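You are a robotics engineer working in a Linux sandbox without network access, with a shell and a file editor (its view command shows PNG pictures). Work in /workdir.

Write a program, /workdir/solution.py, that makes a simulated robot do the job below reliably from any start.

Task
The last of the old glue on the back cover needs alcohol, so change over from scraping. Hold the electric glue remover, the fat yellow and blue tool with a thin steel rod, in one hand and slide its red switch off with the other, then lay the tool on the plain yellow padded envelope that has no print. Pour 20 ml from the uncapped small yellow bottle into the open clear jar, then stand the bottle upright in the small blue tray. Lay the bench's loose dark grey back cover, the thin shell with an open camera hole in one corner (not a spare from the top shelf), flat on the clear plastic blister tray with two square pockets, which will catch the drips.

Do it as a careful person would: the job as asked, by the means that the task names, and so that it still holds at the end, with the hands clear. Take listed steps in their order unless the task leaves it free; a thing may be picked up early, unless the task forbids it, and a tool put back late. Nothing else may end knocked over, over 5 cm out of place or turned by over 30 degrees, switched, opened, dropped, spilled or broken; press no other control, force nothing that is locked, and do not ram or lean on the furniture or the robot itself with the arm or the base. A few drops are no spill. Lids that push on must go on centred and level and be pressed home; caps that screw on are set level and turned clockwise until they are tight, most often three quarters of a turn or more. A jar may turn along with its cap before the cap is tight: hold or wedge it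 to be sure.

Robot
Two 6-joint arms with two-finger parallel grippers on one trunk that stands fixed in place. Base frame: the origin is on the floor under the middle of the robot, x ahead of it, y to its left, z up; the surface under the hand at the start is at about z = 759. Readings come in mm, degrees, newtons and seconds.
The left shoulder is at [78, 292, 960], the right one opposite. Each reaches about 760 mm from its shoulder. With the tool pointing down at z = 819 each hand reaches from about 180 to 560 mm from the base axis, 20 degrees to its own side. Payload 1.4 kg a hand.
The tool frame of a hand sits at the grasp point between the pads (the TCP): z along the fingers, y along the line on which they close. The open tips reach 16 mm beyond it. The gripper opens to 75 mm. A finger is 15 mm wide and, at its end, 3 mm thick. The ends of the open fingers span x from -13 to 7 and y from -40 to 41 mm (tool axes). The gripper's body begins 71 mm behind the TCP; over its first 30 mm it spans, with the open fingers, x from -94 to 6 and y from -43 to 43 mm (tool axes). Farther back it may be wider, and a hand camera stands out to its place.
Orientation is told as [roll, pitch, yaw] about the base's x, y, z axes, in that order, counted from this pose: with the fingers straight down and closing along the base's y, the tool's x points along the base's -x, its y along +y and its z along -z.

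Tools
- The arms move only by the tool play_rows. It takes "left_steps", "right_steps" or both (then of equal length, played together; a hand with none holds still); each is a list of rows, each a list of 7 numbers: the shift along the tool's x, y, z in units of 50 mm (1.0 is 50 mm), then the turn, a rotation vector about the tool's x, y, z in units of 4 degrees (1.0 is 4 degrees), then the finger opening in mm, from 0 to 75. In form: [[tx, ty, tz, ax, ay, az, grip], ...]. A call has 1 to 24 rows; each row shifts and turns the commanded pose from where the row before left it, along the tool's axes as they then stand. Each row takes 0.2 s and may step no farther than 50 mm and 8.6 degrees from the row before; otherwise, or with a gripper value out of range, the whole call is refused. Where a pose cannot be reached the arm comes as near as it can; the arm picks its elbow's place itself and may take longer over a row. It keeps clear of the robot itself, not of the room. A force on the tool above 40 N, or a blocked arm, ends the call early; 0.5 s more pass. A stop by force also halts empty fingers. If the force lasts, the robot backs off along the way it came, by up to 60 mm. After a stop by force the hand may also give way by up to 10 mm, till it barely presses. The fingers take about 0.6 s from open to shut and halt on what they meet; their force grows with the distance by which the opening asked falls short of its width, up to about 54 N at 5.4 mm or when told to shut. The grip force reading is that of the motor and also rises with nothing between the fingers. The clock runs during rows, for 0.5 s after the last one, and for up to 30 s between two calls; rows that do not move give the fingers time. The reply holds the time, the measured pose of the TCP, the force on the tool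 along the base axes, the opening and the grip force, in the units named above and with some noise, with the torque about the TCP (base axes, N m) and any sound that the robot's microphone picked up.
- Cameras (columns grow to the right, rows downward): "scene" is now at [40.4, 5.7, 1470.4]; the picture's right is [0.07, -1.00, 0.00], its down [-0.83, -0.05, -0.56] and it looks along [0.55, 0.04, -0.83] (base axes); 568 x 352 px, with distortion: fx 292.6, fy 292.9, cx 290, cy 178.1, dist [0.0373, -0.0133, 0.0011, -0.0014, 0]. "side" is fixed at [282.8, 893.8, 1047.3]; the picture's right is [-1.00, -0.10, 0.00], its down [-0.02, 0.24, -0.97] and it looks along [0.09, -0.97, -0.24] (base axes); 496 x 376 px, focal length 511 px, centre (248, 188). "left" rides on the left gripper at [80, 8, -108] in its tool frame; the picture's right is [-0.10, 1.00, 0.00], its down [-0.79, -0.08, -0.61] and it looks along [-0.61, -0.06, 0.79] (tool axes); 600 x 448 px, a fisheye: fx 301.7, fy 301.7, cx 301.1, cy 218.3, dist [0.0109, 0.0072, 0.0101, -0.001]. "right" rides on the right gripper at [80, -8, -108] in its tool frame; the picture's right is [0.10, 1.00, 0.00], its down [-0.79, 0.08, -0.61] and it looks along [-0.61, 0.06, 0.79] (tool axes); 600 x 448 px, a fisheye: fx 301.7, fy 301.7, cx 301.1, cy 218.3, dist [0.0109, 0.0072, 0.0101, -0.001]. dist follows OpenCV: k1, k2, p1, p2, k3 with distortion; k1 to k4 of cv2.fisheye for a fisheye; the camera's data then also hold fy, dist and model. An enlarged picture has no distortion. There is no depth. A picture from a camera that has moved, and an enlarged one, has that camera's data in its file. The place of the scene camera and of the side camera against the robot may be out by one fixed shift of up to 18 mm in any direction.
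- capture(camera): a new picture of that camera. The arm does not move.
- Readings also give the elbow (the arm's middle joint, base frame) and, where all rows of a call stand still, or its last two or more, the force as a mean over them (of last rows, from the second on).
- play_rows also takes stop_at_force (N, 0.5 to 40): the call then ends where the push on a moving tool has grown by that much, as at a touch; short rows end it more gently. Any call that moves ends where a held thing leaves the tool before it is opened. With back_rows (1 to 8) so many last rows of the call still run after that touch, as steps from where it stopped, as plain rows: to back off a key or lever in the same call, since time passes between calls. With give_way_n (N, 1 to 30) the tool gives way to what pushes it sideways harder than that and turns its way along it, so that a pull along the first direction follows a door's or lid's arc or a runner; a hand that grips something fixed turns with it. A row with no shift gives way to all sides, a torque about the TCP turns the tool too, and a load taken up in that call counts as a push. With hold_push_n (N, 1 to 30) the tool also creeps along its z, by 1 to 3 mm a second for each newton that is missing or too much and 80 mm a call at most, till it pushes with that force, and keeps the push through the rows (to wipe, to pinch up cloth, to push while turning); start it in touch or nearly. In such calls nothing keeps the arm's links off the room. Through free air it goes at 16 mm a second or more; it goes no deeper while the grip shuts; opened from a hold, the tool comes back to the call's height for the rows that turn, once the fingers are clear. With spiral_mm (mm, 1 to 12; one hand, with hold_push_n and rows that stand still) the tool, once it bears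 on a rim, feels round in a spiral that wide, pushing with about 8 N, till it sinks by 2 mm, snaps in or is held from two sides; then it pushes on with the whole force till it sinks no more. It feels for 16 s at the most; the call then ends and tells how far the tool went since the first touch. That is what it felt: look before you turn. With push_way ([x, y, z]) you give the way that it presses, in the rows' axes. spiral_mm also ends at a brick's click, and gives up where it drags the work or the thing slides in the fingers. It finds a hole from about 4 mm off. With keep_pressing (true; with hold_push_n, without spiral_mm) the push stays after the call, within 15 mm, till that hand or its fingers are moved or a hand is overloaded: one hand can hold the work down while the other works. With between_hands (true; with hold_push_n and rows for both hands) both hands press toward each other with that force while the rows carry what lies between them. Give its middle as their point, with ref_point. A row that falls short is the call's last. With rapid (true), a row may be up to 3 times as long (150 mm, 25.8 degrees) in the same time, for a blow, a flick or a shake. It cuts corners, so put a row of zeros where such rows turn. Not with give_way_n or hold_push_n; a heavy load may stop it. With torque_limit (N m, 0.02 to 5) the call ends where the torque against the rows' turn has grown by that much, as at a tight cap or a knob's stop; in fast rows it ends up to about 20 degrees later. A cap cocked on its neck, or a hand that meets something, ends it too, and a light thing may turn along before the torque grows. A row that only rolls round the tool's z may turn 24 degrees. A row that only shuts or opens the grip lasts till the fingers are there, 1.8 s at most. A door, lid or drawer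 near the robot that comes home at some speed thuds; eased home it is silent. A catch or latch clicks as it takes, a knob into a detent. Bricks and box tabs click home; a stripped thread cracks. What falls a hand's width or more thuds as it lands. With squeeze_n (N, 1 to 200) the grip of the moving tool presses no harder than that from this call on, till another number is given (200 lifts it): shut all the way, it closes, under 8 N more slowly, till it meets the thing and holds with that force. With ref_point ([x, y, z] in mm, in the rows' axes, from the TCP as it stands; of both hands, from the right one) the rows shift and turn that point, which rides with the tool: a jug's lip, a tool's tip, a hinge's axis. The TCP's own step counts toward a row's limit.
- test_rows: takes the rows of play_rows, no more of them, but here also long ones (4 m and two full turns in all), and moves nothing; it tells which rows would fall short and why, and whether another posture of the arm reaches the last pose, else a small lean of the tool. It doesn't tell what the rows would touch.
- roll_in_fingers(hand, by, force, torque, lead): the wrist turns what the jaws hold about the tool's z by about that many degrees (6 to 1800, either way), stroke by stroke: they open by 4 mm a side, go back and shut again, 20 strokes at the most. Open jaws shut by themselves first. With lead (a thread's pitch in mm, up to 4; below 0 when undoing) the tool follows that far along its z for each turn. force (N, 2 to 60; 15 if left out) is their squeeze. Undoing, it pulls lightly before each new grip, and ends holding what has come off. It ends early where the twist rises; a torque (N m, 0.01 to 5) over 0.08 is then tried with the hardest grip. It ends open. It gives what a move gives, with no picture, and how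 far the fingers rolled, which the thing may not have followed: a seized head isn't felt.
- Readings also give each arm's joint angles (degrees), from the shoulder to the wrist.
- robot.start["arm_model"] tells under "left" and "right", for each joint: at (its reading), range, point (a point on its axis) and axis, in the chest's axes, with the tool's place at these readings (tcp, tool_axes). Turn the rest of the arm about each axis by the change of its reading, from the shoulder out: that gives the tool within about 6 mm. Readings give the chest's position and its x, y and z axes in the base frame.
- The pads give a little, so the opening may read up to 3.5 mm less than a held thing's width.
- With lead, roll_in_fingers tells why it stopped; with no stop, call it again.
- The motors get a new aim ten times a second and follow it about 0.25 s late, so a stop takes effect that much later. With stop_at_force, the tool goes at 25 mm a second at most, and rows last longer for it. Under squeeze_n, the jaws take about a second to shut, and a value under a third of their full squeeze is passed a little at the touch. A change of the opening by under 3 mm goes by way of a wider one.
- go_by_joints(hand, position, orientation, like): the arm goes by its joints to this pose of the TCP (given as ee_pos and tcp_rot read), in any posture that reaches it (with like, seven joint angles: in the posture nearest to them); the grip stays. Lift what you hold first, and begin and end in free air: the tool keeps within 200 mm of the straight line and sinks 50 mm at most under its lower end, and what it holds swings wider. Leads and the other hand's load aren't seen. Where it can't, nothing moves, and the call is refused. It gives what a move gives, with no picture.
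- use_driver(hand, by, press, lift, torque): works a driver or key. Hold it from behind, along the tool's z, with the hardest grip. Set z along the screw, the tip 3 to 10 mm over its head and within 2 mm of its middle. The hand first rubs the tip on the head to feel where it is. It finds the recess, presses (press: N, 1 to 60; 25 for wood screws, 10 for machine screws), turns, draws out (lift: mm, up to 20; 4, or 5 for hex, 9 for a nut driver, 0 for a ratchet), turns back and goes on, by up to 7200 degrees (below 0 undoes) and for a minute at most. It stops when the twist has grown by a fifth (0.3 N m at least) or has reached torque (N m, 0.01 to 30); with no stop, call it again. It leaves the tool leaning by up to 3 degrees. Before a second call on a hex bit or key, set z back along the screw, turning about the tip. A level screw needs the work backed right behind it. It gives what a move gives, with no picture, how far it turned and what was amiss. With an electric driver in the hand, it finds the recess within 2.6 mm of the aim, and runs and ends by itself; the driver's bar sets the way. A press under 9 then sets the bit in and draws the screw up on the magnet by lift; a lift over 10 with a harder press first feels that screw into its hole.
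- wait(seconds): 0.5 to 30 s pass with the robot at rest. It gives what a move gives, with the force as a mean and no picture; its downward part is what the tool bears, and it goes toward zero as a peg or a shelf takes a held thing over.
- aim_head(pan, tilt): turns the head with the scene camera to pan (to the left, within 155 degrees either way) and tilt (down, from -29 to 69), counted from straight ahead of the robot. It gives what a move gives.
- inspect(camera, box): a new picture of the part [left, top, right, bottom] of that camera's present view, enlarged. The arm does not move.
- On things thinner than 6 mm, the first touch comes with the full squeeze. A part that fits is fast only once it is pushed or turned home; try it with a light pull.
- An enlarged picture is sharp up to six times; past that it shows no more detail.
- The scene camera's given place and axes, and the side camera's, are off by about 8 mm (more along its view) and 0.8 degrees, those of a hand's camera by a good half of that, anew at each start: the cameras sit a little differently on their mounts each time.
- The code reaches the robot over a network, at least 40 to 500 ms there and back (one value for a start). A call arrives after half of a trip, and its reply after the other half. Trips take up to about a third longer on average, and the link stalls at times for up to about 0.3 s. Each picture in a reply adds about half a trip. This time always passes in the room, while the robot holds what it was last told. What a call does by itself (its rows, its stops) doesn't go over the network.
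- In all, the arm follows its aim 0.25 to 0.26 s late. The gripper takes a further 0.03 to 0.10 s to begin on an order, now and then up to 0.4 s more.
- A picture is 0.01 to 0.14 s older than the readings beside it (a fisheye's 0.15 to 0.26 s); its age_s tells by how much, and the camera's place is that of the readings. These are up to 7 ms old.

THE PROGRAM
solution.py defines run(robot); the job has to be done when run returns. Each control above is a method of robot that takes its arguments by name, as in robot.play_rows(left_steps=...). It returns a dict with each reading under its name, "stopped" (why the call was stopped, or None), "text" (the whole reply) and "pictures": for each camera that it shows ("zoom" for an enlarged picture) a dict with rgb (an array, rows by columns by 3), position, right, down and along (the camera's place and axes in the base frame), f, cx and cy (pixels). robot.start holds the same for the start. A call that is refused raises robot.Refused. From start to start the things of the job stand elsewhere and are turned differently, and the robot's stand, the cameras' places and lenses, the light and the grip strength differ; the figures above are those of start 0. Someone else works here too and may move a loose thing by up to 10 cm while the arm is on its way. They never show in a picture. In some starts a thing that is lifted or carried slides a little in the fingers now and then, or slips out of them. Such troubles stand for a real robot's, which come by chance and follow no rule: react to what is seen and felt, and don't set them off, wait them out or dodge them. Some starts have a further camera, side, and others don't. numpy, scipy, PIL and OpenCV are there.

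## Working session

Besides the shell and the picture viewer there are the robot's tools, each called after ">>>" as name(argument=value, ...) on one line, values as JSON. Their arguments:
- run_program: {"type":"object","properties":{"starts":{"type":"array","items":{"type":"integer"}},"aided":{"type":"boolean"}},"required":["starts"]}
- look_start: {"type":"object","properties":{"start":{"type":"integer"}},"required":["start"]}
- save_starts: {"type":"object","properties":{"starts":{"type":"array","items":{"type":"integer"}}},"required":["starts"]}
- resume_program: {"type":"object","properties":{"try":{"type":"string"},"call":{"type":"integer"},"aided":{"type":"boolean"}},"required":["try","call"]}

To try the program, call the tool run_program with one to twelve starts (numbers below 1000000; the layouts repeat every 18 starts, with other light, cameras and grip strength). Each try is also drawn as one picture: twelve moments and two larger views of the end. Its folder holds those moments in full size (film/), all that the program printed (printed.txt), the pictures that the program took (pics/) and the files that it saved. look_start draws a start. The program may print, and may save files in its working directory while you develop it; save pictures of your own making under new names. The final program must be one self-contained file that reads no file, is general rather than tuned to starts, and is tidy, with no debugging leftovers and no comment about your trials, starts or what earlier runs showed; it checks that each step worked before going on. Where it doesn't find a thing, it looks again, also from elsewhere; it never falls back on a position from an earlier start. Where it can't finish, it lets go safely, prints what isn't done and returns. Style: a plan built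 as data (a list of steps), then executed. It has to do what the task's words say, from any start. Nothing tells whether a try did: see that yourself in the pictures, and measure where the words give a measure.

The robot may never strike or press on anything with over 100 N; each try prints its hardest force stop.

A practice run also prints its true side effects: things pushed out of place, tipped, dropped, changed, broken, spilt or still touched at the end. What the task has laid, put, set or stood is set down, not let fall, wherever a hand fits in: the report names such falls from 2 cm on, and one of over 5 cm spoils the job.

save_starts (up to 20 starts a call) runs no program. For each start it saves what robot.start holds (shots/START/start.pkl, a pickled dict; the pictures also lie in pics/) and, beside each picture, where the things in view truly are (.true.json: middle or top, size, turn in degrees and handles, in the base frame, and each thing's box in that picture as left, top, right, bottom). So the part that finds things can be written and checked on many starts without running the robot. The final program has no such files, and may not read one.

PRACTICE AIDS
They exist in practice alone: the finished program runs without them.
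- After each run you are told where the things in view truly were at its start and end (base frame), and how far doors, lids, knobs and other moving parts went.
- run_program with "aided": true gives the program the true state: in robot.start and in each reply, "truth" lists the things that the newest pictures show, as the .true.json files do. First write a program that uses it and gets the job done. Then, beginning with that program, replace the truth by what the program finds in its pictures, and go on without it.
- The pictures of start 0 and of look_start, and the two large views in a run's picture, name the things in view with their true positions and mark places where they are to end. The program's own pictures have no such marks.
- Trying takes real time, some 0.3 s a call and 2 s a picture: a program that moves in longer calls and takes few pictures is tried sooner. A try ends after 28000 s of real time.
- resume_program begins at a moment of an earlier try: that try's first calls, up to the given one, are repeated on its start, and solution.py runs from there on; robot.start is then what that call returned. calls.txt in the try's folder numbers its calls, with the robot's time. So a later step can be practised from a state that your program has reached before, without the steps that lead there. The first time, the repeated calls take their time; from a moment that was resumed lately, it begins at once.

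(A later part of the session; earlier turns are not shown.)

```bash
cd /workdir; sed -n 1,75p runs/016_start42/log.txt | cut -c1-230; tail -30 runs/016_start42/printed.txt | cut -c1-300
```

```text
0 >> prepare [] cpu 2 wall 0
0 >> park ['left', 'right'] cpu 2 wall 0
1    mv l travel 3 at [258.7 471.3 988.2] lag [-1.3  1.3  3.2] [ 0.3 -0.1  0.1] F [-3.7, -0.4, -0.1] w 74.7 0.0 t 1.4
2    mv r travel 7 at [ 263.9 -469.8  982.4] lag [ 3.9  0.2 -2.6] [-0.3  0.2  0. ] F [3.3, -1.6, 1.4] w 75.0 0.1 t 3.9
3 see fingers prepare 0.99 [254.5 471.2 985.2] tilt [ 0.2 -0.1] yaw -169.9 
4 see fingers prepare 0.98 [ 268.3 -470.1  981. ] tilt [-0.2 -0.3] yaw 170.0 
7 >> survey [['envelope', 'cover', 'blister', 'tray', 'jar', 'bottle', 'cap', 'tool']] cpu 4 wall 22
13 see envelope survey 0.91 [269.7 385.3 771.8] tilt [0.5 0.6] yaw -40.9 ('d', [-180.3, 355.3, 12.8])
13 see cover survey 1.00 [ 256.9 -239.3  774.8] tilt [0.3 1. ] yaw -30.2 ('d', [-193.1, -269.3, 15.8])
13 see blister survey 0.97 [ 394.9 -176.2  785.6] tilt [ 1.9 -0.5] yaw -15.0 ('d', [-55.1, -206.2, 26.6])
13 see tray survey 1.00 [271.6 144.  775.3] tilt [-0.5  1.1] yaw 54.5 ('d', [-178.4, 114.0, 16.3])
13 see jar survey 0.94 [383.2 160.8 764. ] tilt [-1.1  0.1] yaw 3.3 ('d', [-66.8, 130.8, 5.0])
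13 see bottle survey 0.92 [413.1  47.5 762.9] tilt [0.7 0.4] yaw -2.8 ('d', [-36.9, 17.5, 3.9])
13 see cap survey 0.75 [452.9 491.1 757.3] tilt [-0.4  0.1] yaw 5.1 ('d', [2.9, 461.1, -1.7])
13 see tool survey 0.78 [529.  217.6 774.5] tilt [-2. -1.] yaw -39.0 ('d', [79.0, 187.6, 15.5])
13 >> take ['tool', 'envelope'] cpu 95 wall 577
13 >> approach ['tool', 'envelope'] cpu 95 wall 577
13 >> park ['right'] cpu 96 wall 578
13 >> look ['left', 'tool', ''] cpu 96 wall 578
14    mv l travel 9 at [518.4 242.8 911.2] lag [0.1 2.7 2.2] [ 0.1 -0.1  0.5] F [-11.0, 0.8, -2.8] w 52.1 0.1 t 43.7
15 see tool spot 0.99 [541.5 227.9 768.4] tilt [-1.5  0.1] yaw -41.9 ('d', [1.4, 5.4, 9.4])
16 see jar spot 0.96 [384.9 174.3 757. ] tilt [-0.8  0.2] yaw 2.2 ('d', [-0.7, 12.3, -2.0])
17    mv l settle 2 at [521.8 242.3 869.7] lag [ 4.9 -1.4  8.8] [ 0.1 -0.7  0.2] F [0.0, -0.5, 2.8] w 52.1 0.1 t 61.8
18    mv l settle 1 at [512.4 246.9 852.2] lag [ 0.  -0.9  2. ] [ 0.4 -0.   0.3] F [5.2, -0.7, 1.0] w 52.1 0.1 t 62.8
19    mv l settle 1 at [514.6 247.2 855.6] lag [-1.8 -0.6  0.3] [0.2 0.3 0. ] F [0.8, -0.4, -0.4] w 52.1 0.0 t 63.9
20    mv l settle 1 at [517.8 247.  858.8] lag [-0.6 -0.5  1.5] [ 0.1  0.1 -0.3] F [-4.8, 0.7, -0.8] w 52.1 0.0 t 64.9
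21 see tool spot 0.99 [537.3 228.4 766.4] tilt [-0.9 -0.3] yaw -41.4 ('d', [-0.4, 0.2, -1.4])
22    mv l settle 2 at [519.  246.5 825.2] lag [ 3.3 -0.5  8. ] [-0.1 -0.6 -0.1] F [-0.2, -0.1, 1.7] w 52.1 0.0 t 70.9
23    mv l settle 1 at [515.3 246.7 814.8] lag [ 3.3 -0.2  7.5] [-0.3 -0.8 -0. ] F [-0.1, 0.7, 2.1] w 52.1 0.0 t 71.9
24 see tool spot 0.97 [535.5 225.7 764.8] tilt [-0.2  0.3] yaw -41.6 ('d', [-0.3, -2.1, -1.5])
25    mv l settle 1 at [515.1 245.7 807.8] lag [3.9 0.7 7.9] [-0.3 -1.   0.1] F [-2.7, 1.8, 1.3] w 52.1 0.1 t 76.5
26    mv l settle 1 at [514.4 245.4 806.5] lag [3.9 1.4 7.7] [-0.3 -1.1  0.2] F [-0.3, 1.2, 2.1] w 52.1 0.1 t 77.6
27    mv l settle 3 at [514.2 243.9 787. ] lag [3.7 0.6 7.9] [-0.3 -1.1  0.2] F [3.4, 0.6, 1.9] w 52.1 0.0 t 79.0
28    mv l settle 1 at [512.4 244.3 782.2] lag [1.7 0.4 5.3] [-0.1 -0.6  0. ] F [-7.7, 1.2, 1.7] w 52.1 0.1 t 80.0
29    mv l settle 1 at [512.1 244.6 781.2] lag [-0.4  0.4  2.2] [ 0.1 -0.2 -0.1] F [-7.1, 0.9, 2.0] w 52.1 0.1 t 81.1
30    mv l settle 1 at [513.3 244.4 782.8] lag [-1.3  0.3  0.7] [ 0.2  0.1 -0.1] F [-4.2, 0.4, 0.3] w 52.1 0.1 t 82.2
31    mv l settle 1 at [514.7 244.6 783.3] lag [-0.9  0.3 -0.4] [ 0.1  0.1 -0.2] F [-2.3, 0.8, 0.9] w 52.1 0.1 t 83.3
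32    mv l grip 3 at [514.3 244.3 783.3] lag [-1.3 -0.  -0.4] [ 0.1  0.2 -0.2] F [-2.3, 0.7, -0.1] w 34.6 56.8 t 84.9
33    mv l take 5 at [507.8 245.8 795.6] lag [ -7.8   1.5 -13.1] [ 0.3  2.  -0.1] F [-0.9, -0.6, -3.6] w 34.6 57.3 t 86.7
33 >> check_hold [] cpu 120 wall 758
34 see tool check_hold 0.62 [528.5 226.9 775.8] tilt [1.6 0.3] yaw -41.8 ('d', [0.7, -0.4, -0.4])
34 see tool check_hold 0.62 [528.5 226.9 775.8] tilt [1.6 0.3] yaw -41.8 
34    grip [-28.4  -0.2  19.3] z [ 19.2   0.2 -54. ] y [-0.2 57.3  0.1]
35    mv l take 4 at [512.4 243.7 849.4] lag [-3.2 -0.6 -9.3] [ 0.2  1.1 -0.3] F [-1.7, 0.6, -2.0] w 0.0 31.1 t 92.3
35 >> check_hold [] cpu 123 wall 781
36    mv l grip 3 at [512.1 243.5 849.7] lag [-3.5 -0.8 -9. ] [0.1 1.3 0. ] F [1.2, 0.3, -1.9] w 74.9 0.0 t 94.2
36 !! check_hold Trouble('the tool is not in the hand')
36 !! take Trouble('the tool is not in the hand')
36 >> take ['tool', 'envelope'] cpu 123 wall 784
36 >> approach ['tool', 'envelope'] cpu 123 wall 784
36 >> park ['right'] cpu 124 wall 784
36 >> look ['left', 'tool', ''] cpu 124 wall 784
37    mv l travel 2 at [512.8 242.  901.7] lag [ 0.3 -1.4 -7.3] [0.3 0.5 0.1] F [1.3, -0.1, -1.2] w 51.9 0.0 t 95.8
38 see tool spot 0.13 [528.4 266.5 754.9] tilt [ 0.6 -1.1] yaw -168.7 ('d', [-4.9, 41.7, -4.1])
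38 see tool65 spot 0.42 [546.8 268.3 757.4] tilt [-0.1  1.9] yaw -45.0 ('d', [13.4, 43.6, -1.6])
38 see tool-65 spot 0.70 [565.7 256.6 759.1] tilt [-2.4  1.9] yaw -48.9 ('d', [32.4, 31.9, 0.1])
38 see tool115 spot 0.37 [548.4 272.3 758.5] tilt [0.9 0.6] yaw -44.1 ('d', [15.0, 47.6, -0.5])
38 see tool-115 spot 0.92 [551.4 256.5 769.3] tilt [5.4 4.1] yaw -47.3 ('d', [18.0, 31.8, 10.3])
38 see tool180 spot 0.38 [566.7 248.8 758. ] tilt [1.4 0.6] yaw -45.9 ('d', [33.3, 24.1, -1.0])
39 see jar spot 0.96 [398.  184.5 742.6] tilt [-5.6 -4.3] yaw 3.1 ('d', [13.1, 10.2, -14.4])
39 >> roll_back ['left', ''] cpu 162 wall 888
40    mv l settle 3 at [540.9 281.1 883.3] lag [-1.  -1.4  3.4] [ 0.4 -0.5  0.1] F [-10.4, -1.1, -0.4] w 51.9 0.1 t 130.1
41    mv l settle 1 at [544.6 283.9 870.7] lag [-1.4 -2.4  3.3] [ 0.2 -0.3  0.1] F [-7.9, -0.9, -0.8] w 51.9 0.0 t 131.1
42 see tool spot 0.27 [555.8 271.9 759. ] tilt [-0.1 -0.2] yaw -46.7 ('d', [-7.8, 6.2, -15.9])
42 see tool65 spot 0.37 [558.6 269.3 768.6] tilt [2.3 2.1] yaw -48.6 ('d', [-5.0, 3.6, -6.3])
42 see tool-65 spot 0.71 [562.8 268.1 765. ] tilt [0.9 1.9] yaw -45.8 ('d', [-0.8, 2.4, -9.9])
42 see tool115 spot 0.34 [562.6 267.7 764.9] tilt [0.9 2.1] yaw -46.4 ('d', [-1.0, 2.0, -10.0])
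42 see tool-115 spot 0.93 [558.8 269.  768.4] tilt [2.5 2.5] yaw -48.6 ('d', [-4.8, 3.3, -6.5])
42 see tool180 spot 0.34 [578.  249.3 750.1] tilt [-2.   2.6] yaw -48.5 ('d', [14.4, -16.4, -24.8])
43    mv l grip 3 at [545.3 284.5 871.8] lag [-0.7 -1.8  4.4] [ 0.  -0.4  0.2] F [-6.3, -0.8, -1.0] w 0.0 43.5 t 146.7
44    mv l settle 9 at [567.2 311.7 836.9] lag [-0.1 -1.2  4.4] [ 0.6 -0.5  0.2] F [-13.8, -3.4, -0.9] w 0.0 43.7 t 149.4
45    mv l settle 1 at [569.1 313.8 833.6] lag [ 0.3 -1.3  4.5] [ 0.2 -0.4 -0. ] F [-7.8, -2.3, -1.3] w 0.0 43.3 t 150.4
46    mv l settle 5 at [569.7 313.8 807.1] lag [ 1.  -1.5  3.7] [-0.  -0.3 -0.1] F [3.4, 0.8, 1.0] w 0.0 43.7 t 152.2
47    mv l settle 1 at [568.2 313.8 803.1] lag [ 0.2 -1.8  1.6] [-0.3 -0.1 -0.1] F [3.8, 0.7, 1.2] w 0.0 43.7 t 153.2
48    mv l settle 1 at [568.  314.5 804.3] lag [-0.6 -1.3  1. ] [-0.3  0.1 -0.1] F [-5.7, -0.9, -0.1] w 0.0 43.8 t 154.2
36 take the tool is not in the hand
Done: 22.1 of 20 ml poured
```

View /workdir/runs/016_start42/film.png

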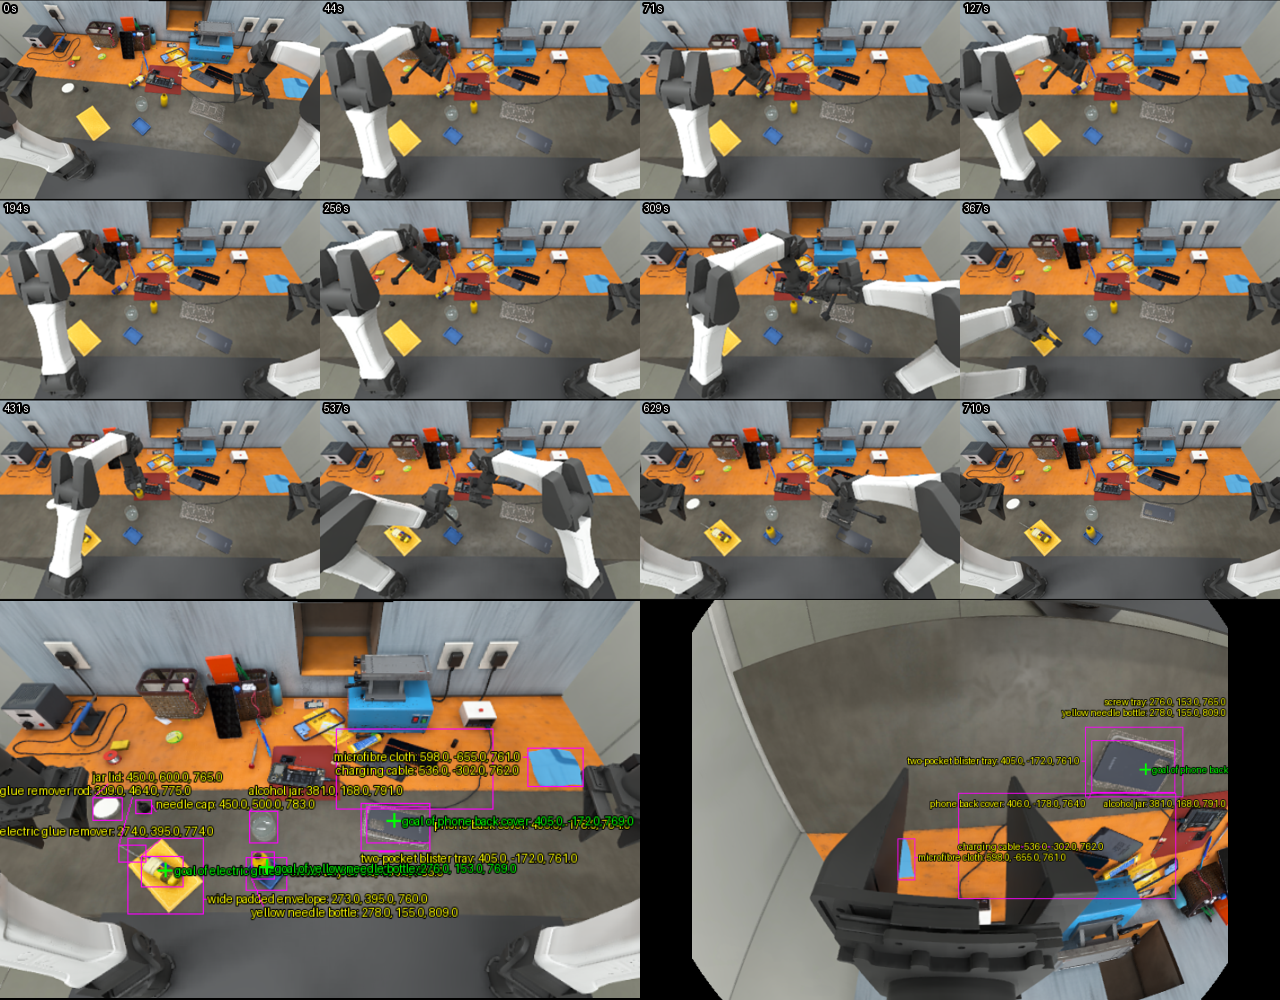

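```bash
cd /workdir/dev; sed -n 75,130p ../runs/016_start42/log.txt | grep -v "see tool[-0-9]" | cut -c1-150; cat t26.py; ls ../runs/016_start42/pics | grep -v json | head -30
```

```text
48    mv l settle 1 at [568.  314.5 804.3] lag [-0.6 -1.3  1. ] [-0.3  0.1 -0.1] F [-5.7, -0.9, -0.1] w 0.0 43.8 t 154.2
49    mv l settle 6 at [543.9 295.7 798.6] lag [-1.9  1.1 -5.4] [-0.4  0.9 -0.1] F [8.3, 1.2, -1.2] w 0.0 43.3 t 156.2
50    mv l settle 2 at [543.8 291.6 803.9] lag [-0.9  1.3 -5.9] [-0.3  0.8 -0.3] F [5.3, 1.6, -0.4] w 0.0 43.4 t 157.5
51    mv l settle 8 at [547.4 294.3 846. ] lag [-3.  -1.4 -8. ] [-0.2  1.2  0.1] F [-2.3, -1.3, -3.3] w 0.0 43.7 t 159.9
52    mv l settle 2 at [550.4 296.  854.2] lag [-2.5 -2.6 -6.2] [-0.1  1.   0.4] F [-2.0, -1.0, -1.9] w 0.0 42.7 t 161.1
52 >> park ['right'] cpu 176 wall 965
52 >> look ['left', 'tool', ''] cpu 176 wall 965
53    mv l travel 1 at [530.4 282.2 873.5] lag [ 0.6  0.9 -5.1] [-0.   0.4  0.1] F [5.0, 0.9, 0.4] w 52.0 0.1 t 163.0
54 see tool spot 0.14 [555.9 274.6 756.4] tilt [0.5 0.6] yaw -137.8 ('d', [7.5, 14.3, -12.2])
55 see jar spot 0.96 [385.2 179.3 748. ] tilt [-2.5 -2.2] yaw 1.2 ('d', [-12.9, -5.2, 5.4])
55 >> roll_back ['left', ''] cpu 215 wall 1101
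56    mv l settle 1 at [532.9 279.2 859.5] lag [-0.7  1.  -7. ] [-0.2  1.  -0.1] F [8.6, 1.3, -0.5] w 52.0 0.1 t 196.5
57 see tool spot 0.26 [551.  257.3 751.9] tilt [-0.6  1.3] yaw -43.9 ('d', [-1.2, -1.3, -13.7])
58    mv l grip 3 at [532.  278.6 859.3] lag [-1.6  0.4 -7.2] [-0.3  0.8 -0.1] F [6.4, 1.0, -0.3] w 0.0 40.6 t 213.4
59    mv l settle 7 at [553.  291.9 847.1] lag [-1.4 -3.9  4.9] [-0.5 -0.   0. ] F [-1.3, -0.8, 1.0] w 0.0 41.0 t 215.6
60    mv l settle 3 at [554.  297.8 833.1] lag [-2.3 -3.6  4.2] [-0.7  0.1 -0.1] F [-5.8, -0.5, 1.2] w 0.0 39.9 t 217.0
61    mv l settle 5 at [559.3 298.4 810.4] lag [ 2.  -3.3  7.4] [-0.8 -0.5 -0.3] F [0.1, 0.4, 1.7] w 0.0 40.5 t 218.8
62    mv l settle 2 at [555.9 300.1 803.5] lag [ 2.3 -1.3  6. ] [-0.1 -0.7 -0.1] F [1.0, 1.0, 0.9] w 0.0 40.6 t 220.0
63    mv l settle 1 at [554.3 298.9 803.1] lag [ 1.4 -0.7  4.8] [ 0.1 -0.4  0. ] F [-3.0, -1.0, 1.1] w 0.0 40.7 t 221.0
64    mv l settle 6 at [529.  278.6 794.5] lag [-0.9  0.5 -4.8] [0.1 1.  0.2] F [6.2, 0.4, -1.5] w 0.0 41.0 t 223.0
65    mv l settle 2 at [528.5 275.2 802.6] lag [-1.3  0.3 -5.6] [-0.1  0.8  0.2] F [8.6, 1.3, -2.5] w 0.0 40.6 t 224.3
66    mv l settle 8 at [533.  278.4 844.2] lag [-3.8 -2.3 -8.7] [-0.2  1.2  0.4] F [0.1, -1.3, -2.1] w 0.0 41.0 t 226.7
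67    mv l settle 2 at [536.3 281.9 851.2] lag [-3.5 -1.7 -9. ] [-0.   1.2  0.1] F [-2.3, -0.8, -2.5] w 0.0 40.9 t 227.9
67 >> park ['right'] cpu 230 wall 1174
67 >> look ['left', 'tool', ''] cpu 230 wall 1174
68    mv l travel 2 at [515.  267.1 910.9] lag [-1.   1.7 -6.9] [-0.1  0.7 -0.2] F [-0.7, -0.4, -2.6] w 52.1 0.1 t 229.4
69 see tool spot 0.98 [528.2 232.9 768.6] tilt [-0.3 -0.9] yaw -44.5 ('d', [-6.2, -11.4, 0.8])
70 see jar spot 0.97 [381.9 172.6 758.4] tilt [-0.3  0.2] yaw 2.4 ('d', [-3.2, -6.7, 10.4])
71    mv l settle 2 at [510.7 250.1 869.9] lag [ 1.5 -0.3 -1.3] [-0.1  0.4 -0.2] F [5.3, 0.5, 0.8] w 52.1 0.0 t 258.1
72    mv l settle 1 at [506.3 250.3 859.1] lag [-0.  -0.4 -2.3] [-0.2  0.6 -0.3] F [4.3, -0.1, -0.5] w 52.1 0.0 t 259.1
73 see tool spot 0.98 [527.7 228.9 767.5] tilt [-0.4 -0.1] yaw -44.3 ('d', [0.3, -1.9, -1.6])
74    mv l settle 2 at [510.3 249.6 828.8] lag [3.3 0.6 6.7] [-0.1 -0.4 -0.3] F [1.0, -0.2, 2.4] w 52.1 0.0 t 268.0
75    mv l settle 1 at [506.7 249.8 815.3] lag [2.6 1.9 5.3] [-0.2 -0.5  0. ] F [3.7, 0.2, 0.2] w 52.1 0.0 t 269.0
76 see tool spot 0.98 [526.5 228.8 765.7] tilt [-0.2  0.1] yaw -44.1 ('d', [-0.6, -0.1, -1.7])
from vt import *
run='/workdir/runs/'+sys.argv[1];ims=[]
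for n in map(int,sys.argv[2:]):
    n=min(k for k in index(run) if k>=n);im=load(run,n)['rgb'][:,:,::-1].copy();cv2.putText(im,str(n),(10,40),0,1.2,(0,255,255),2);ims.append(im)
mont(ims,'/tmp/m.png',4,400)
000_left.png
000_right.png
000_scene.png
000_side.png
003_zoom.png
004_zoom.png
007_scene.png
008_zoom.png
009_zoom.png
010_zoom.png
011_zoom.png
012_zoom.png
013_zoom.png
014_zoom.png
017_zoom.png
018_zoom.png
025_zoom.png
029_zoom.png
041_zoom.png
046_zoom.png
047_zoom.png
051_zoom.png
065_zoom.png
066_zoom.png
069_zoom.png
083_zoom.png
084_zoom.png
088_zoom.png
091_zoom.png
099_zoom.png
```

```bash
cd /workdir/dev; python t26.py 016_start42 15 24 34 38 42 54 57 69
```

```text
(no output)
```

View /tmp/m.png

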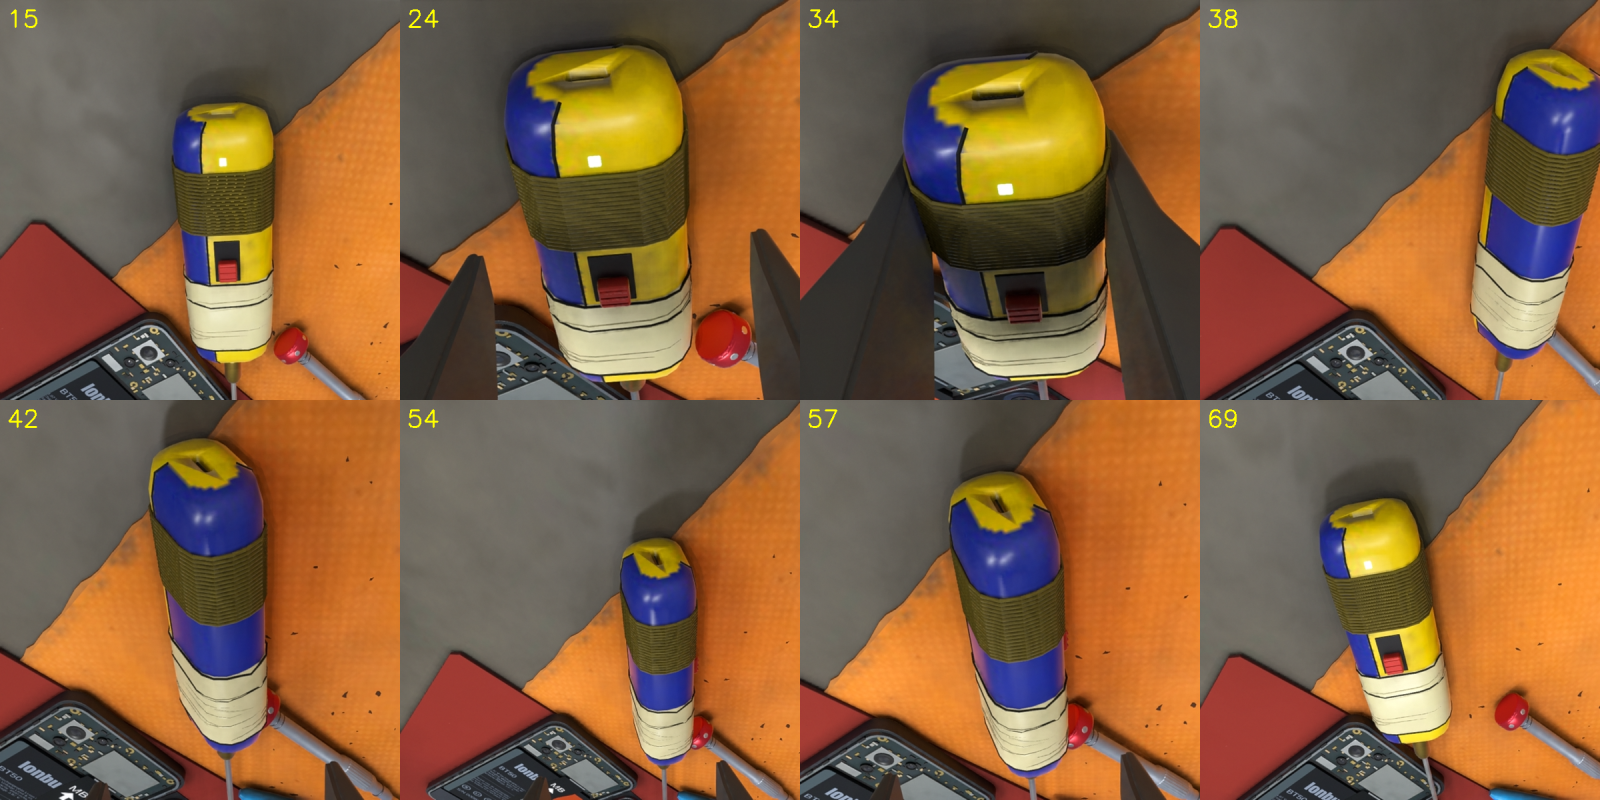

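```bash
cd /workdir/runs/016_start42; ls film; python - <<'E'
import cv2,numpy as np,glob
fs=sorted(glob.glob('film/*'))
ims=[]
for f in fs[:12]:
    im=cv2.imread(f);h,w=im.shape[:2]
    c=im[int(h*.2):int(h*.55),int(w*.3):int(w*.55)]
    ims.append(cv2.resize(c,(400,int(400*c.shape[0]/c.shape[1])),interpolation=cv2.INTER_CUBIC))
sel=[ims[i] for i in (0,1,3,4,5,6,7,11)]
cv2.imwrite('/tmp/m.png',np.vstack([np.hstack(sel[:4]),np.hstack(sel[4:])]))
E
```

```text
00_0s.png
01_44s.png
02_71s.png
03_127s.png
04_194s.png
05_256s.png
06_309s.png
07_367s.png
08_431s.png
09_537s.png
10_629s.png
11_710s.png
```

View /tmp/m.png

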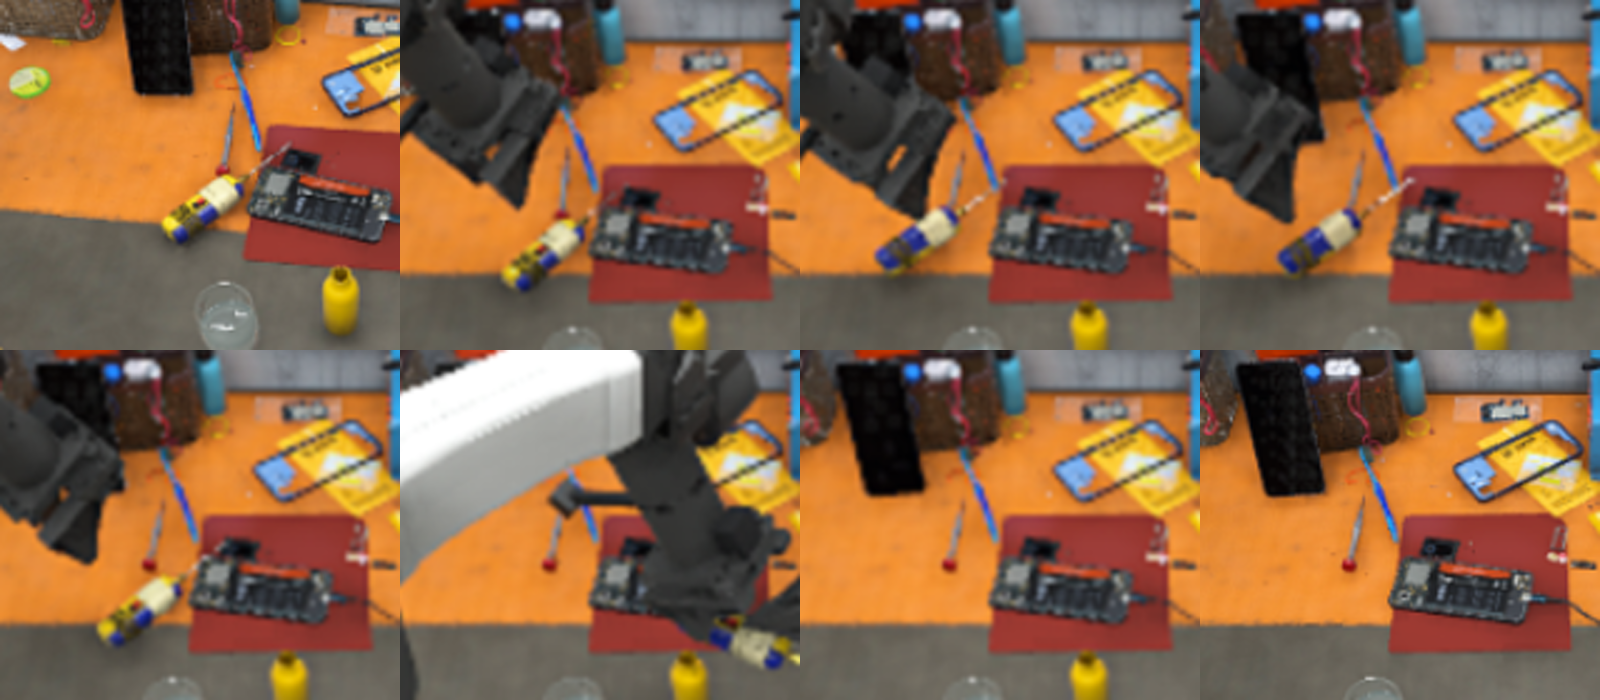

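```bash
cd /workdir/dev; python sm.py 016_start51 | cut -c1-600; awk '$1>=30 && $1<=100' ../runs/016_start51/log.txt | grep -v "see tool[-0-9]" | cut -c1-160
```

```text
016_start51  S.931.931.93.92.69.83
  13 TAKE too:sp.98@10.98@8.97@6 too:ch.80.80
  31 SWITCH_OFF too:ch.61 too:se.75 <swi F> too:se.71 <swi F> <low -11.8> <lam T> <lam T> <lam T> <lam T> too:se.75 <swi F> too:se.69 <swi F> <low -11.9> <lam T> <lam T> too:se.75 <swi F> too:se.70 <swi F> <low -11.2> too:se.74 <swi F> too:se.73 <swi F> !!switch_off Trouble('the switch stays on')
  150 SWITCH_OFF too:ch.64 too:se.73 <swi F> too:se.73 <swi F> <low -13.1> <lam T> <lam T> <lam T> <lam F> too:se.75 <swi F> too:se.71 <swi F> <low -12.4> <lam T> too:se.74 <swi F> too:se.69 <swi F> <low -13.6> too:se.75 <swi F> too:se.70 <swi F> !!switch_off Trouble('the switch stays on') <low 18.7>
  279 TAKE too:sp.98@9.98@8.94@6 too:ch.75.72
  302 SWITCH_OFF too:ch.83 too:se.74 <swi F> too:se.65 <swi F> <low -12.3> <lam T> <lam T> <lam T> <lam F> too:se.70 <swi T> too:se.68 <swi T>
  350 LAY env:sp.89@2 too:ch.72 env:sp.91@3 too:ch.59 env:sp.89@2 <low 0.0> env:sp.91@1 too:sp.99@10 env:sp.90@2
  377 TAKE bot:sp.08@6.04@-0.76@-9 jar:sp.96 bot:sp.86@1.84@2 bot:ch.79.80
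  398 POUR jar:sp.90 bot:ch.79 jar:wa.92 bot:ch.79 jar:sp.96 bot:ch.79 jar:sp.96 bot:ch.79 jar:sp.93 bot:ch.80 jar:sp.90 bot:ch.79 jar:sp.90 bot:ch.79 jar:sp.92 bot:ch.80 jar:sp.92 bot:ch.80 jar:sp.92 bot:ch.80 jar:sp.93 bot:ch.81 jar:sp.93 bot:ch.81 jar:sp.94 bot:ch.80 jar:sp.96 bot:ch.81 jar:sp.95 bot:ch.79 jar:sp.95 bot:ch.83 jar:sp.95 bot:ch.74 jar:sp.89 g3 6 9 10 10 13 16 17 16 16 18 19 19 19 20 19 19 20 20 20 22 22
  525 LAY tra:sp1@8 jar:sp.99 bot:ch.79 tra:sp.89@3 bot:ch.79 tra:sp.74@4 <low 0.3> tra:sp.98@3 bot:sp.84@5 tra:sp1@5
  553 TAKE cov:sp.96@81@8.94@8 <low -8.5> cov:ch.88.92
  581 LAY bli:sp.88@13 jar:sp.38 cov:ch.91 bli:sp.62@10 cov:ch.91 bli:sp.30@8 <low -3.8> bli:sp.77@10 cov:sp.95@16 bli:sp.85@11
30    mv l take 4 at [549.8 196.1 838.7] lag [ -7.8   2.7 -15. ] [ 0.3  2.3 -0.2] F [-2.1, 0.3, -4.8] w 34.5 54.8 t 83.4
30 >> check_hold [] cpu 118 wall 747
31 see tool check_hold 0.80 [570.6 179.5 817.3] tilt [2.4 0.9] yaw -37.7 
31    grip [-27.1  -0.3  20.8] z [ 31.8   0.9 -47.6] y [-0.4 57.3  0.8]
31 >> switch_off [] cpu 119 wall 750
32    mv l travel 13 at [406.1  31.3 920.1] lag [ -0.6   5.  -10.7] [1.4 1.2 0.8] F [-5.0, 2.0, -2.8] w 34.5 55.0 t 88.4
32 >> check_hold [] cpu 119 wall 759
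33 see tool check_hold 0.61 [399.4   6.4 898.9] tilt [ 1.5 -1.9] yaw -104.1 ('d', [0.1, 0.9, 0.1])
33 see tool check_hold 0.61 [399.4   6.4 898.9] tilt [ 1.5 -1.9] yaw -104.1 
33    grip [-26.3  -0.3  20.5] z [ 32.1   1.1 -47.4] y [-0.2 57.3  1.1]
34    mv l settle 1 at [407.6  26.3 930.8] lag [ 0.5  5.2 -9.3] [1.7 0.9 0.7] F [9.2, -3.9, -1.2] w 34.5 55.1 t 93.5
35    mv r travel 11 at [ 375.6  -86.2 1012.1] lag [ 0.1 -3.6 -2.3] [-0.4  0.2  0. ] F [2.7, -0.6, 0.0] w 0.2 42.8 t 96.8
36    mv r settle 3 at [382.4 -55.3 994.8] lag [-0.1 -2.2  5. ] [ 0.1 -0.5  0.4] F [-0.2, -1.5, 1.5] w 0.2 42.1 t 98.2
37    mv r settle 1 at [382.8 -52.9 985.9] lag [-0.6 -1.6  5.2] [ 0.4 -0.5  0.4] F [0.2, 0.0, 1.9] w 0.2 41.9 t 99.3
38 see tool see_switch 0.75 [387.4  -2.5 917.7] tilt [1.3 0.2] yaw -107.0 ('d', [-13.7, -3.4, 7.6])
38 switch F tip [37.5  8.7 58.2]
39    mv r settle 2 at [376.7 -37.6 974. ] lag [ 0.2 -1.2  4.8] [ 0.6 -0.6  0.3] F [4.4, 0.3, 1.3] w 0.2 42.2 t 104.6
40 see tool see_switch 0.71 [387.4  -1.9 918.8] tilt [0.9 0.2] yaw -107.2 ('d', [0.0, 0.5, 1.1])
40 switch F tip [25.2 -0.6 45. ]
41    mv r settle 1 at [377.  -24.9 967.5] lag [-1.  -1.4  3.7] [ 0.7 -0.3  0.4] F [-0.8, -1.3, 1.1] w 0.2 41.9 t 108.8
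42    mv r settle 1 at [377.9 -24.1 966.5] lag [-1.4 -2.   2.3] [ 0.5 -0.2  0.2] F [-0.3, -1.9, -0.4] w 0.2 42.6 t 109.8
43    mv r settle 1 at [377.4 -23.2 966.5] lag [-2.4 -1.9  0.9] [0.3 0.  0.1] F [-6.3, -2.8, -0.8] w 0.2 42.5 t 110.8
44    mv r settle 1 at [379.7 -22.5 968.2] lag [-1.  -1.1  1.3] [ 0.3 -0.1  0. ] F [-3.3, -1.5, -0.8] w 0.2 42.5 t 111.8
45    mv r settle 1 at [379.9 -22.8 968.2] lag [ 0.3 -0.7  1.4] [ 0.2 -0.2 -0.1] F [-0.6, 0.1, -0.6] w 0.2 42.4 t 112.8
46    mv r settle 1 at [379.7 -22.5 968.3] lag [1.5 0.1 1.7] [ 0.1 -0.3 -0.2] F [1.5, 0.8, 0.6] w 0.2 42.0 t 113.8
47    mv r lower 1 at [377.9 -23.5 964.1] lag [ 0.6 -0.4  3.2] [-0.  -0.3 -0.3] F [3.0, 1.0, 1.8] w 0.2 42.0 t 114.8
48    mv r lower 1 at [378.8 -23.8 962.3] lag [ 1.3 -0.8  5.5] [-0.  -0.6 -0.2] F [0.6, 0.8, 3.2] w 0.2 42.5 t 115.8
49    mv r lower 1 at [377.8 -23.3 958.7] lag [ 0.7 -0.6  5.2] [-0.  -0.6 -0.3] F [-0.8, -0.8, 2.7] w 0.2 42.2 t 116.8
50    mv r lower 1 at [377.3 -23.2 955.2] lag [-0.1 -0.4  3.7] [-0.1 -0.6 -0.3] F [-3.3, -1.4, 0.6] w 0.2 42.3 t 117.8
51    mv r lower 1 at [378.1 -22.7 954.6] lag [0.7 0.1 5.1] [-0.  -0.7 -0.3] F [-0.2, -1.0, 1.4] w 0.2 42.6 t 118.8
52    mv r lower 1 at [378.2 -22.6 951.7] lag [0.8 0.2 4.2] [-0.1 -0.6 -0.3] F [0.6, 0.0, 1.0] w 0.2 42.5 t 119.8
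53    mv r lower 1 at [378.7 -23.  950. ] lag [ 1.3 -0.2  4.5] [-0.1 -0.6 -0.4] F [-1.0, 0.8, 1.6] w 0.2 42.3 t 120.8
54    mv r lower 1 at [378.2 -23.4 948.1] lag [ 0.8 -0.6  4.6] [-0.2 -0.5 -0.4] F [0.5, -0.5, 2.5] w 0.2 41.6 t 121.8
55    mv r lower 1 at [377.8 -22.8 945.7] lag [ 0.4 -0.   4.2] [-0.1 -0.6 -0.3] F [1.1, -0.6, 1.5] w 0.2 42.0 t 122.8
56    mv r lower 1 at [378.1 -23.1 943.9] lag [ 0.7 -0.3  4.4] [-0.1 -0.6 -0.3] F [-0.6, -0.2, 1.2] w 0.2 42.0 t 123.8
57    mv r lower 1 at [378.8 -22.6 942.6] lag [1.4 0.2 5.1] [-0.1 -0.6 -0.3] F [-0.5, -0.1, 1.8] w 0.2 42.1 t 124.8
58    mv r lower 1 at [378.4 -21.8 942.4] lag [1.  1.  6.9] [ 0.2 -0.8 -0.2] F [-0.2, -0.9, 3.9] w 0.2 42.2 t 125.8
59    mv r lower 1 at [380.2 -21.3 942.2] lag [2.8 1.5 8.7] [ 0.5 -1.3 -0.1] F [1.3, -0.4, 3.0] w 0.2 42.8 t 126.8
59 lowered -11.8
60    mv r stroke 4 at [377.6 -16.2 941.6] lag [-0.3  0.4  8.1] [ 0.8 -0.8  0.1] F [-2.6, -0.4, 1.4] w 0.2 42.2 t 128.4
61    mv r stroke 4 at [377.8 -10.1 940.5] lag [-3.2  1.2  7.1] [ 1.  -0.4  0.5] F [-3.8, -2.1, 1.2] w 0.2 41.9 t 130.0
62    mv r stroke 4 at [382.1  -4.1 941.1] lag [-3.2  2.3  7.8] [ 1.4 -0.3  0.7] F [-4.4, -2.5, 2.2] w 0.2 42.5 t 131.6
63 lamp T tip [-8.8 -5.2 12.2]
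64    mv r stroke 4 at [384.    1.  941.3] lag [-4.3  2.   8. ] [ 1.5 -0.2  0.9] F [-3.5, -2.5, 1.5] w 0.2 42.3 t 133.7
65 lamp T tip [-14.2  -5.2  12.6]
66    mv r stroke 4 at [387.8   6.2 941.7] lag [-3.5  1.9  8.5] [ 1.7 -0.4  1. ] F [-7.1, -2.3, 0.7] w 0.2 41.9 t 135.8
67 lamp T tip [-20.4  -3.5  13. ]
68    mv r stroke 4 at [388.5  10.7 941. ] lag [-4.5  0.6  7.9] [ 1.5 -0.1  0.9] F [-4.8, -2.6, 1.8] w 0.2 42.3 t 137.9
69 lamp T tip [-23.3  -5.   13.1]
70    mv r stroke 4 at [391.6  14.4 940. ] lag [-4.2 -1.1  6.9] [1.4 0.1 0.9] F [-5.3, -3.4, 1.1] w 0.2 41.7 t 140.0
71    mv r stroke 4 at [390.2  -0.4 947.1] lag [ 0.3  4.1 -2.2] [0.6 0.5 0.2] F [3.8, 1.4, -1.1] w 0.2 42.2 t 141.6
72    mv r settle 5 at [372.8 -51.  988.1] lag [ 1.9  2.4 -3.6] [-0.3  0.1 -0.2] F [1.7, 2.1, -0.1] w 0.2 42.5 t 143.4
73    mv r settle 1 at [370.4 -55.1 993.5] lag [ 2.8  1.7 -3.8] [-0.2  0.  -0.4] F [3.2, 1.2, 1.0] w 0.2 42.6 t 144.4
74 see tool see_switch 0.75 [390.3  -3.1 918.6] tilt [0.7 0.2] yaw -107.4 ('d', [2.9, -1.2, -0.1])
74 switch F tip [43.6 -4.2 64.4]
75    mv r settle 2 at [374.7 -39.7 982.9] lag [1.  0.6 3.2] [ 0.4 -0.6  0.1] F [-0.5, -1.6, 1.7] w 0.2 42.3 t 149.8
76    mv r settle 1 at [375.7 -38.1 975.4] lag [-0.2 -0.4  3.8] [ 0.4 -0.7  0.4] F [0.2, -0.2, 2.0] w 0.2 42.0 t 150.8
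77 see tool see_switch 0.69 [389.2  -0.6 918.8] tilt [ 0.5 -0.1] yaw -107.1 ('d', [-1.1, 2.5, 0.2])
77 switch F tip [27.4 -2.4 46.5]
78    mv r settle 2 at [375.7 -24.6 963.9] lag [-3.9 -1.1 -0.9] [-0.3  0.2  0.4] F [-2.2, -1.4, 0.3] w 0.2 42.2 t 155.3
79    mv r settle 1 at [382.1 -21.8 968.2] lag [-1.2 -0.4 -0.2] [-0.1 -0.2 -0. ] F [-0.4, -0.1, 0.4] w 0.2 42.3 t 156.2
80    mv r settle 1 at [380.8 -22.2 967.5] lag [-0.5 -0.4 -0.6] [-0.1 -0.2 -0.2] F [-3.3, -1.5, -0.7] w 0.2 42.5 t 157.3
81    mv r lower 1 at [381.9 -21.3 965.7] lag [1.2 0.6 3.1] [ 0.1 -0.5 -0.4] F [-4.0, -1.5, 1.5] w 0.2 42.6 t 158.3
82    mv r lower 1 at [380.9 -21.7 960.7] lag [1.5 0.8 2.8] [ 0.1 -0.5 -0.4] F [0.3, -0.4, 2.8] w 0.2 41.7 t 159.2
83    mv r lower 1 at [381.  -22.9 958.7] lag [ 2.3 -0.1  3.5] [ 0.2 -0.5 -0.6] F [2.1, 0.9, 1.6] w 0.2 42.1 t 160.2
84    mv r lower 1 at [378.6 -22.8 955. ] lag [ 0.7 -0.4  1.8] [ 0.1 -0.2 -0.4] F [-5.4, -1.1, 0.3] w 0.2 42.7 t 161.4
85    mv r lower 1 at [378.3 -22.3 953.1] lag [0.4 0.1 1.9] [ 0.  -0.  -0.3] F [-0.3, -1.7, 2.9] w 0.2 41.5 t 162.4
86    mv r lower 1 at [379.1 -22.  952.6] lag [1.2 0.4 3.4] [-0.  -0.1 -0.3] F [0.2, -0.8, 2.3] w 0.2 42.7 t 163.4
87    mv r lower 1 at [379.6 -22.3 949.8] lag [1.7 0.1 2.6] [ 0.1 -0.2 -0.4] F [1.9, 0.1, 2.0] w 0.2 42.3 t 164.4
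88    mv r lower 1 at [379.3 -22.5 948.2] lag [ 1.4 -0.1  3. ] [ 0.1 -0.2 -0.4] F [-0.2, -0.4, 2.9] w 0.2 42.1 t 165.4
89    mv r lower 1 at [379.8 -22.5 946.3] lag [ 1.9 -0.1  3.1] [-0.  -0.1 -0.4] F [0.5, 0.1, 1.7] w 0.2 43.1 t 166.4
90    mv r lower 1 at [379.2 -22.6 944.6] lag [ 1.3 -0.2  3.4] [-0.  -0.1 -0.4] F [-0.8, -0.4, 2.7] w 0.2 41.9 t 167.4
91    mv r lower 1 at [379.7 -21.9 942.8] lag [1.8 0.5 3.6] [-0.  -0.1 -0.3] F [-0.2, -0.2, 0.8] w 0.2 42.3 t 168.4
92    mv r lower 1 at [380.  -21.6 942.3] lag [2.1 0.8 5.1] [ 0.3 -0.4 -0.2] F [0.6, -0.6, 2.3] w 0.2 42.2 t 169.4
93    mv r lower 1 at [379.9 -21.1 941.9] lag [2.  1.3 6.7] [ 0.7 -0.5 -0. ] F [0.1, -0.1, 3.1] w 0.2 42.3 t 170.4
94    mv r lower 1 at [379.6 -20.5 942. ] lag [1.7 1.9 8.8] [ 0.9 -0.7  0.1] F [-1.0, 0.1, 2.9] w 0.2 41.8 t 171.4
94 lowered -11.9
95    mv r stroke 4 at [378.3 -16.  941.2] lag [-1.5  0.7  8. ] [ 1.2 -0.8  0.7] F [-1.8, -1.6, 2.5] w 0.2 42.3 t 173.0
96    mv r stroke 4 at [380.3  -9.1 940.4] lag [-3.1  2.4  7.3] [ 1.6 -0.4  1.1] F [-6.1, -2.9, 2.0] w 0.2 42.2 t 174.6
97    mv r stroke 4 at [383.8  -3.7 941.4] lag [-3.5  2.8  8.3] [ 1.7 -0.4  1.2] F [-4.0, -2.2, 1.6] w 0.2 42.7 t 176.2
98    mv r stroke 4 at [385.1   0.9 940.9] lag [-5.1  2.   7.8] [ 1.8 -0.3  1.3] F [-5.7, -2.6, 2.0] w 0.2 42.0 t 177.8
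99    mv r stroke 4 at [387.6   6.4 941.5] lag [-5.6  2.1  8.4] [ 1.9 -0.3  1.3] F [-3.7, -2.5, 2.2] w 0.2 42.4 t 179.4
100    mv r stroke 4 at [390.2  11.3 941.1] lag [-5.5  1.5  8. ] [ 2.  -0.1  1.5] F [-5.6, -1.9, 2.1] w 0.2 42.2 t 181.1
```

```bash
cd /workdir/dev; awk '$1>=100 && $1<=352' ../runs/016_start51/log.txt | grep -E "lamp|switch|lowered|grip \[|see tool (see_sw|check)" | cut -c1-130;  python t26.py 016_start51 40 63 65 67 69 77 311 341; grep -n "def lamp\|lamp" dbg.py
```

```text
101 lamp T tip [-22.7  -4.9  12.9]
103 lamp T tip [-23.4  -4.9  12.8]
108 see tool see_switch 0.75 [391.2  -2.8 919.7] tilt [ 0.5 -0.2] yaw -107.4 ('d', [2.0, -2.2, 0.8])
108 switch F tip [42.1 -4.4 62.3]
111 see tool see_switch 0.70 [389.6  -0.8 919.3] tilt [ 0.2 -0.1] yaw -107.2 ('d', [-1.6, 2.1, -0.4])
111 switch F tip [27.1 -0.6 46.5]
133 lowered -11.2
145 see tool see_switch 0.74 [390.2  -3.2 920. ] tilt [ 0.3 -0.1] yaw -107.6 ('d', [0.6, -2.4, 0.7])
145 switch F tip [41.8 -3.8 64.4]
148 see tool see_switch 0.73 [389.4  -0.8 920.4] tilt [ 0.  -0.3] yaw -107.4 ('d', [-0.8, 2.4, 0.4])
148 switch F tip [26.  -0.7 43.5]
149    mv r switch_off 4 at [ 356.5  -90.6 1013.6] lag [ -1.3   1.9 -11.5] [-0.3  0.8  0.1] F [3.7, 1.2, 0.8] w 0.2 42.0 t 252.4
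150 !! switch_off Trouble('the switch stays on')
150 >> switch_off [] cpu 154 wall 1139
152 see tool check_hold 0.64 [401.5   1.7 911.3] tilt [-0.9 -1. ] yaw -105.0 ('d', [-0.1, -0.4, -0.3])
152 see tool check_hold 0.64 [401.5   1.7 911.3] tilt [-0.9 -1. ] yaw -105.0 
152    grip [-26.9  -0.3  20.6] z [ 32.5   0.9 -47.2] y [-0.2 57.3  1. ]
156 see tool see_switch 0.73 [388.   -0.6 920.3] tilt [ 0.7 -0.6] yaw -107.1 ('d', [-13.5, -2.3, 9.0])
156 switch F tip [38.6 10.8 55.4]
159 see tool see_switch 0.73 [387.1  -0.6 919.4] tilt [ 0.3 -0.3] yaw -107.3 ('d', [-0.9, 0.0, -1.0])
159 switch F tip [24.2 -2.  44.1]
176 lowered -13.1
180 lamp T tip [-8.5 -4.9 12.4]
182 lamp T tip [-14.1  -3.7  13.3]
184 lamp T tip [-20.8  -3.4  13.8]
186 lamp F tip [-23.4  -3.7  13.8]
191 see tool see_switch 0.75 [390.4  -0.1 916.9] tilt [ 0.6 -0.9] yaw -107.1 ('d', [3.2, 0.6, -2.5])
191 switch F tip [44.1 -5.7 67.1]
194 see tool see_switch 0.71 [389.3   2.4 916.5] tilt [ 0.3 -1.1] yaw -106.8 ('d', [-1.0, 2.5, -0.4])
194 switch F tip [27.  -2.4 46.8]
214 lowered -12.4
221 lamp T tip [-23.3  -4.2  13.8]
226 see tool see_switch 0.74 [390.2   1.6 915.4] tilt [ 0.7 -1.3] yaw -106.9 ('d', [0.9, -0.8, -1.2])
226 switch F tip [42.9 -4.8 65.6]
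230 see tool see_switch 0.69 [390.    3.5 915. ] tilt [ 0.3 -1.2] yaw -106.7 ('d', [-0.2, 1.9, -0.4])
230 switch F tip [26.8 -2.5 43.4]
248 lowered -13.6
260 see tool see_switch 0.75 [390.5   0.4 914.1] tilt [ 0.7 -1.3] yaw -107.0 ('d', [0.5, -3.1, -0.9])
260 switch F tip [40.8 -4.5 66. ]
263 see tool see_switch 0.70 [389.4   3.3 913.5] tilt [ 0.5 -1.5] yaw -106.7 ('d', [-1.1, 2.9, -0.6])
263 switch F tip [27.7 -1.8 44.8]
264    mv r switch_off 4 at [ 358.8  -84.4 1004.3] lag [ -0.9   6.5 -12.1] [-0.2  1.1 -0.2] F [2.3, 2.2, -2.6] w 0.1 42.4 t 403.9
265 !! switch_off Trouble('the switch stays on')
274 lowered 18.7
300 see tool check_hold 0.75 [579.7 174.2 767.7] tilt [2.7 0.3] yaw -38.0 
300    grip [-28.4  -0.3  20.9] z [ 28.2   0.6 -49.9] y [-0.3 57.3  0.6]
302 see tool check_hold 0.72 [581.9 173.1 817.7] tilt [2.8 1. ] yaw -38.3 
302    grip [-28.4  -0.4  20.9] z [ 28.    1.3 -50. ] y [-0.5 57.3  1.2]
302 >> switch_off [] cpu 188 wall 1536
304 see tool check_hold 0.83 [401.6   5.  900.3] tilt [ 0.9 -2.1] yaw -120.0 
304    grip [-28.7  -0.4  21. ] z [ 28.5   1.9 -49.7] y [-0.9 57.3  1.7]
310 see tool see_switch 0.74 [388.8   2.2 918.8] tilt [1.9 0.4] yaw -121.1 ('d', [-12.2, 1.8, 9.7])
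310 switch F tip [40.8  9.  54.1]
313 see tool see_switch 0.65 [388.    3.2 919.5] tilt [1.6 0.5] yaw -121.2 ('d', [-0.8, 1.0, 0.7])
313 switch F tip [25.4 -1.4 44.8]
330 lowered -12.3
334 lamp T tip [-5.7 -4.2 13. ]
336 lamp T tip [-11.2  -4.5  13.3]
338 lamp T tip [-14.7  -4.4  13. ]
340 lamp F tip [-21.   -4.7  13.4]
345 see tool see_switch 0.70 [390.7   2.6 918.7] tilt [0.9 0.4] yaw -120.7 ('d', [2.8, -0.6, -0.8])
345 switch T tip [44.3 -5.  65.1]
348 see tool see_switch 0.68 [391.    3.8 918.4] tilt [0. 1.] yaw -120.9 ('d', [0.3, 1.2, -0.3])
348 switch T tip [26.6 -2.8 43.7]
349    mv r switch_off 4 at [ 338.3  -71.4 1018.7] lag [-0.3  4.8 -5.2] [ 0.1  0.1 -0.2] F [-1.1, 1.8, -1.3] w 0.0 37.5 t 537.8
59:_ll=Job.lamp_lit
61:    r=_ll(j,p,t);log('lamp',str(r)[0],'tip',place(inv(t)@p.pose@shift(z=16)));return r
62:Job.lamp_lit=_l3
```

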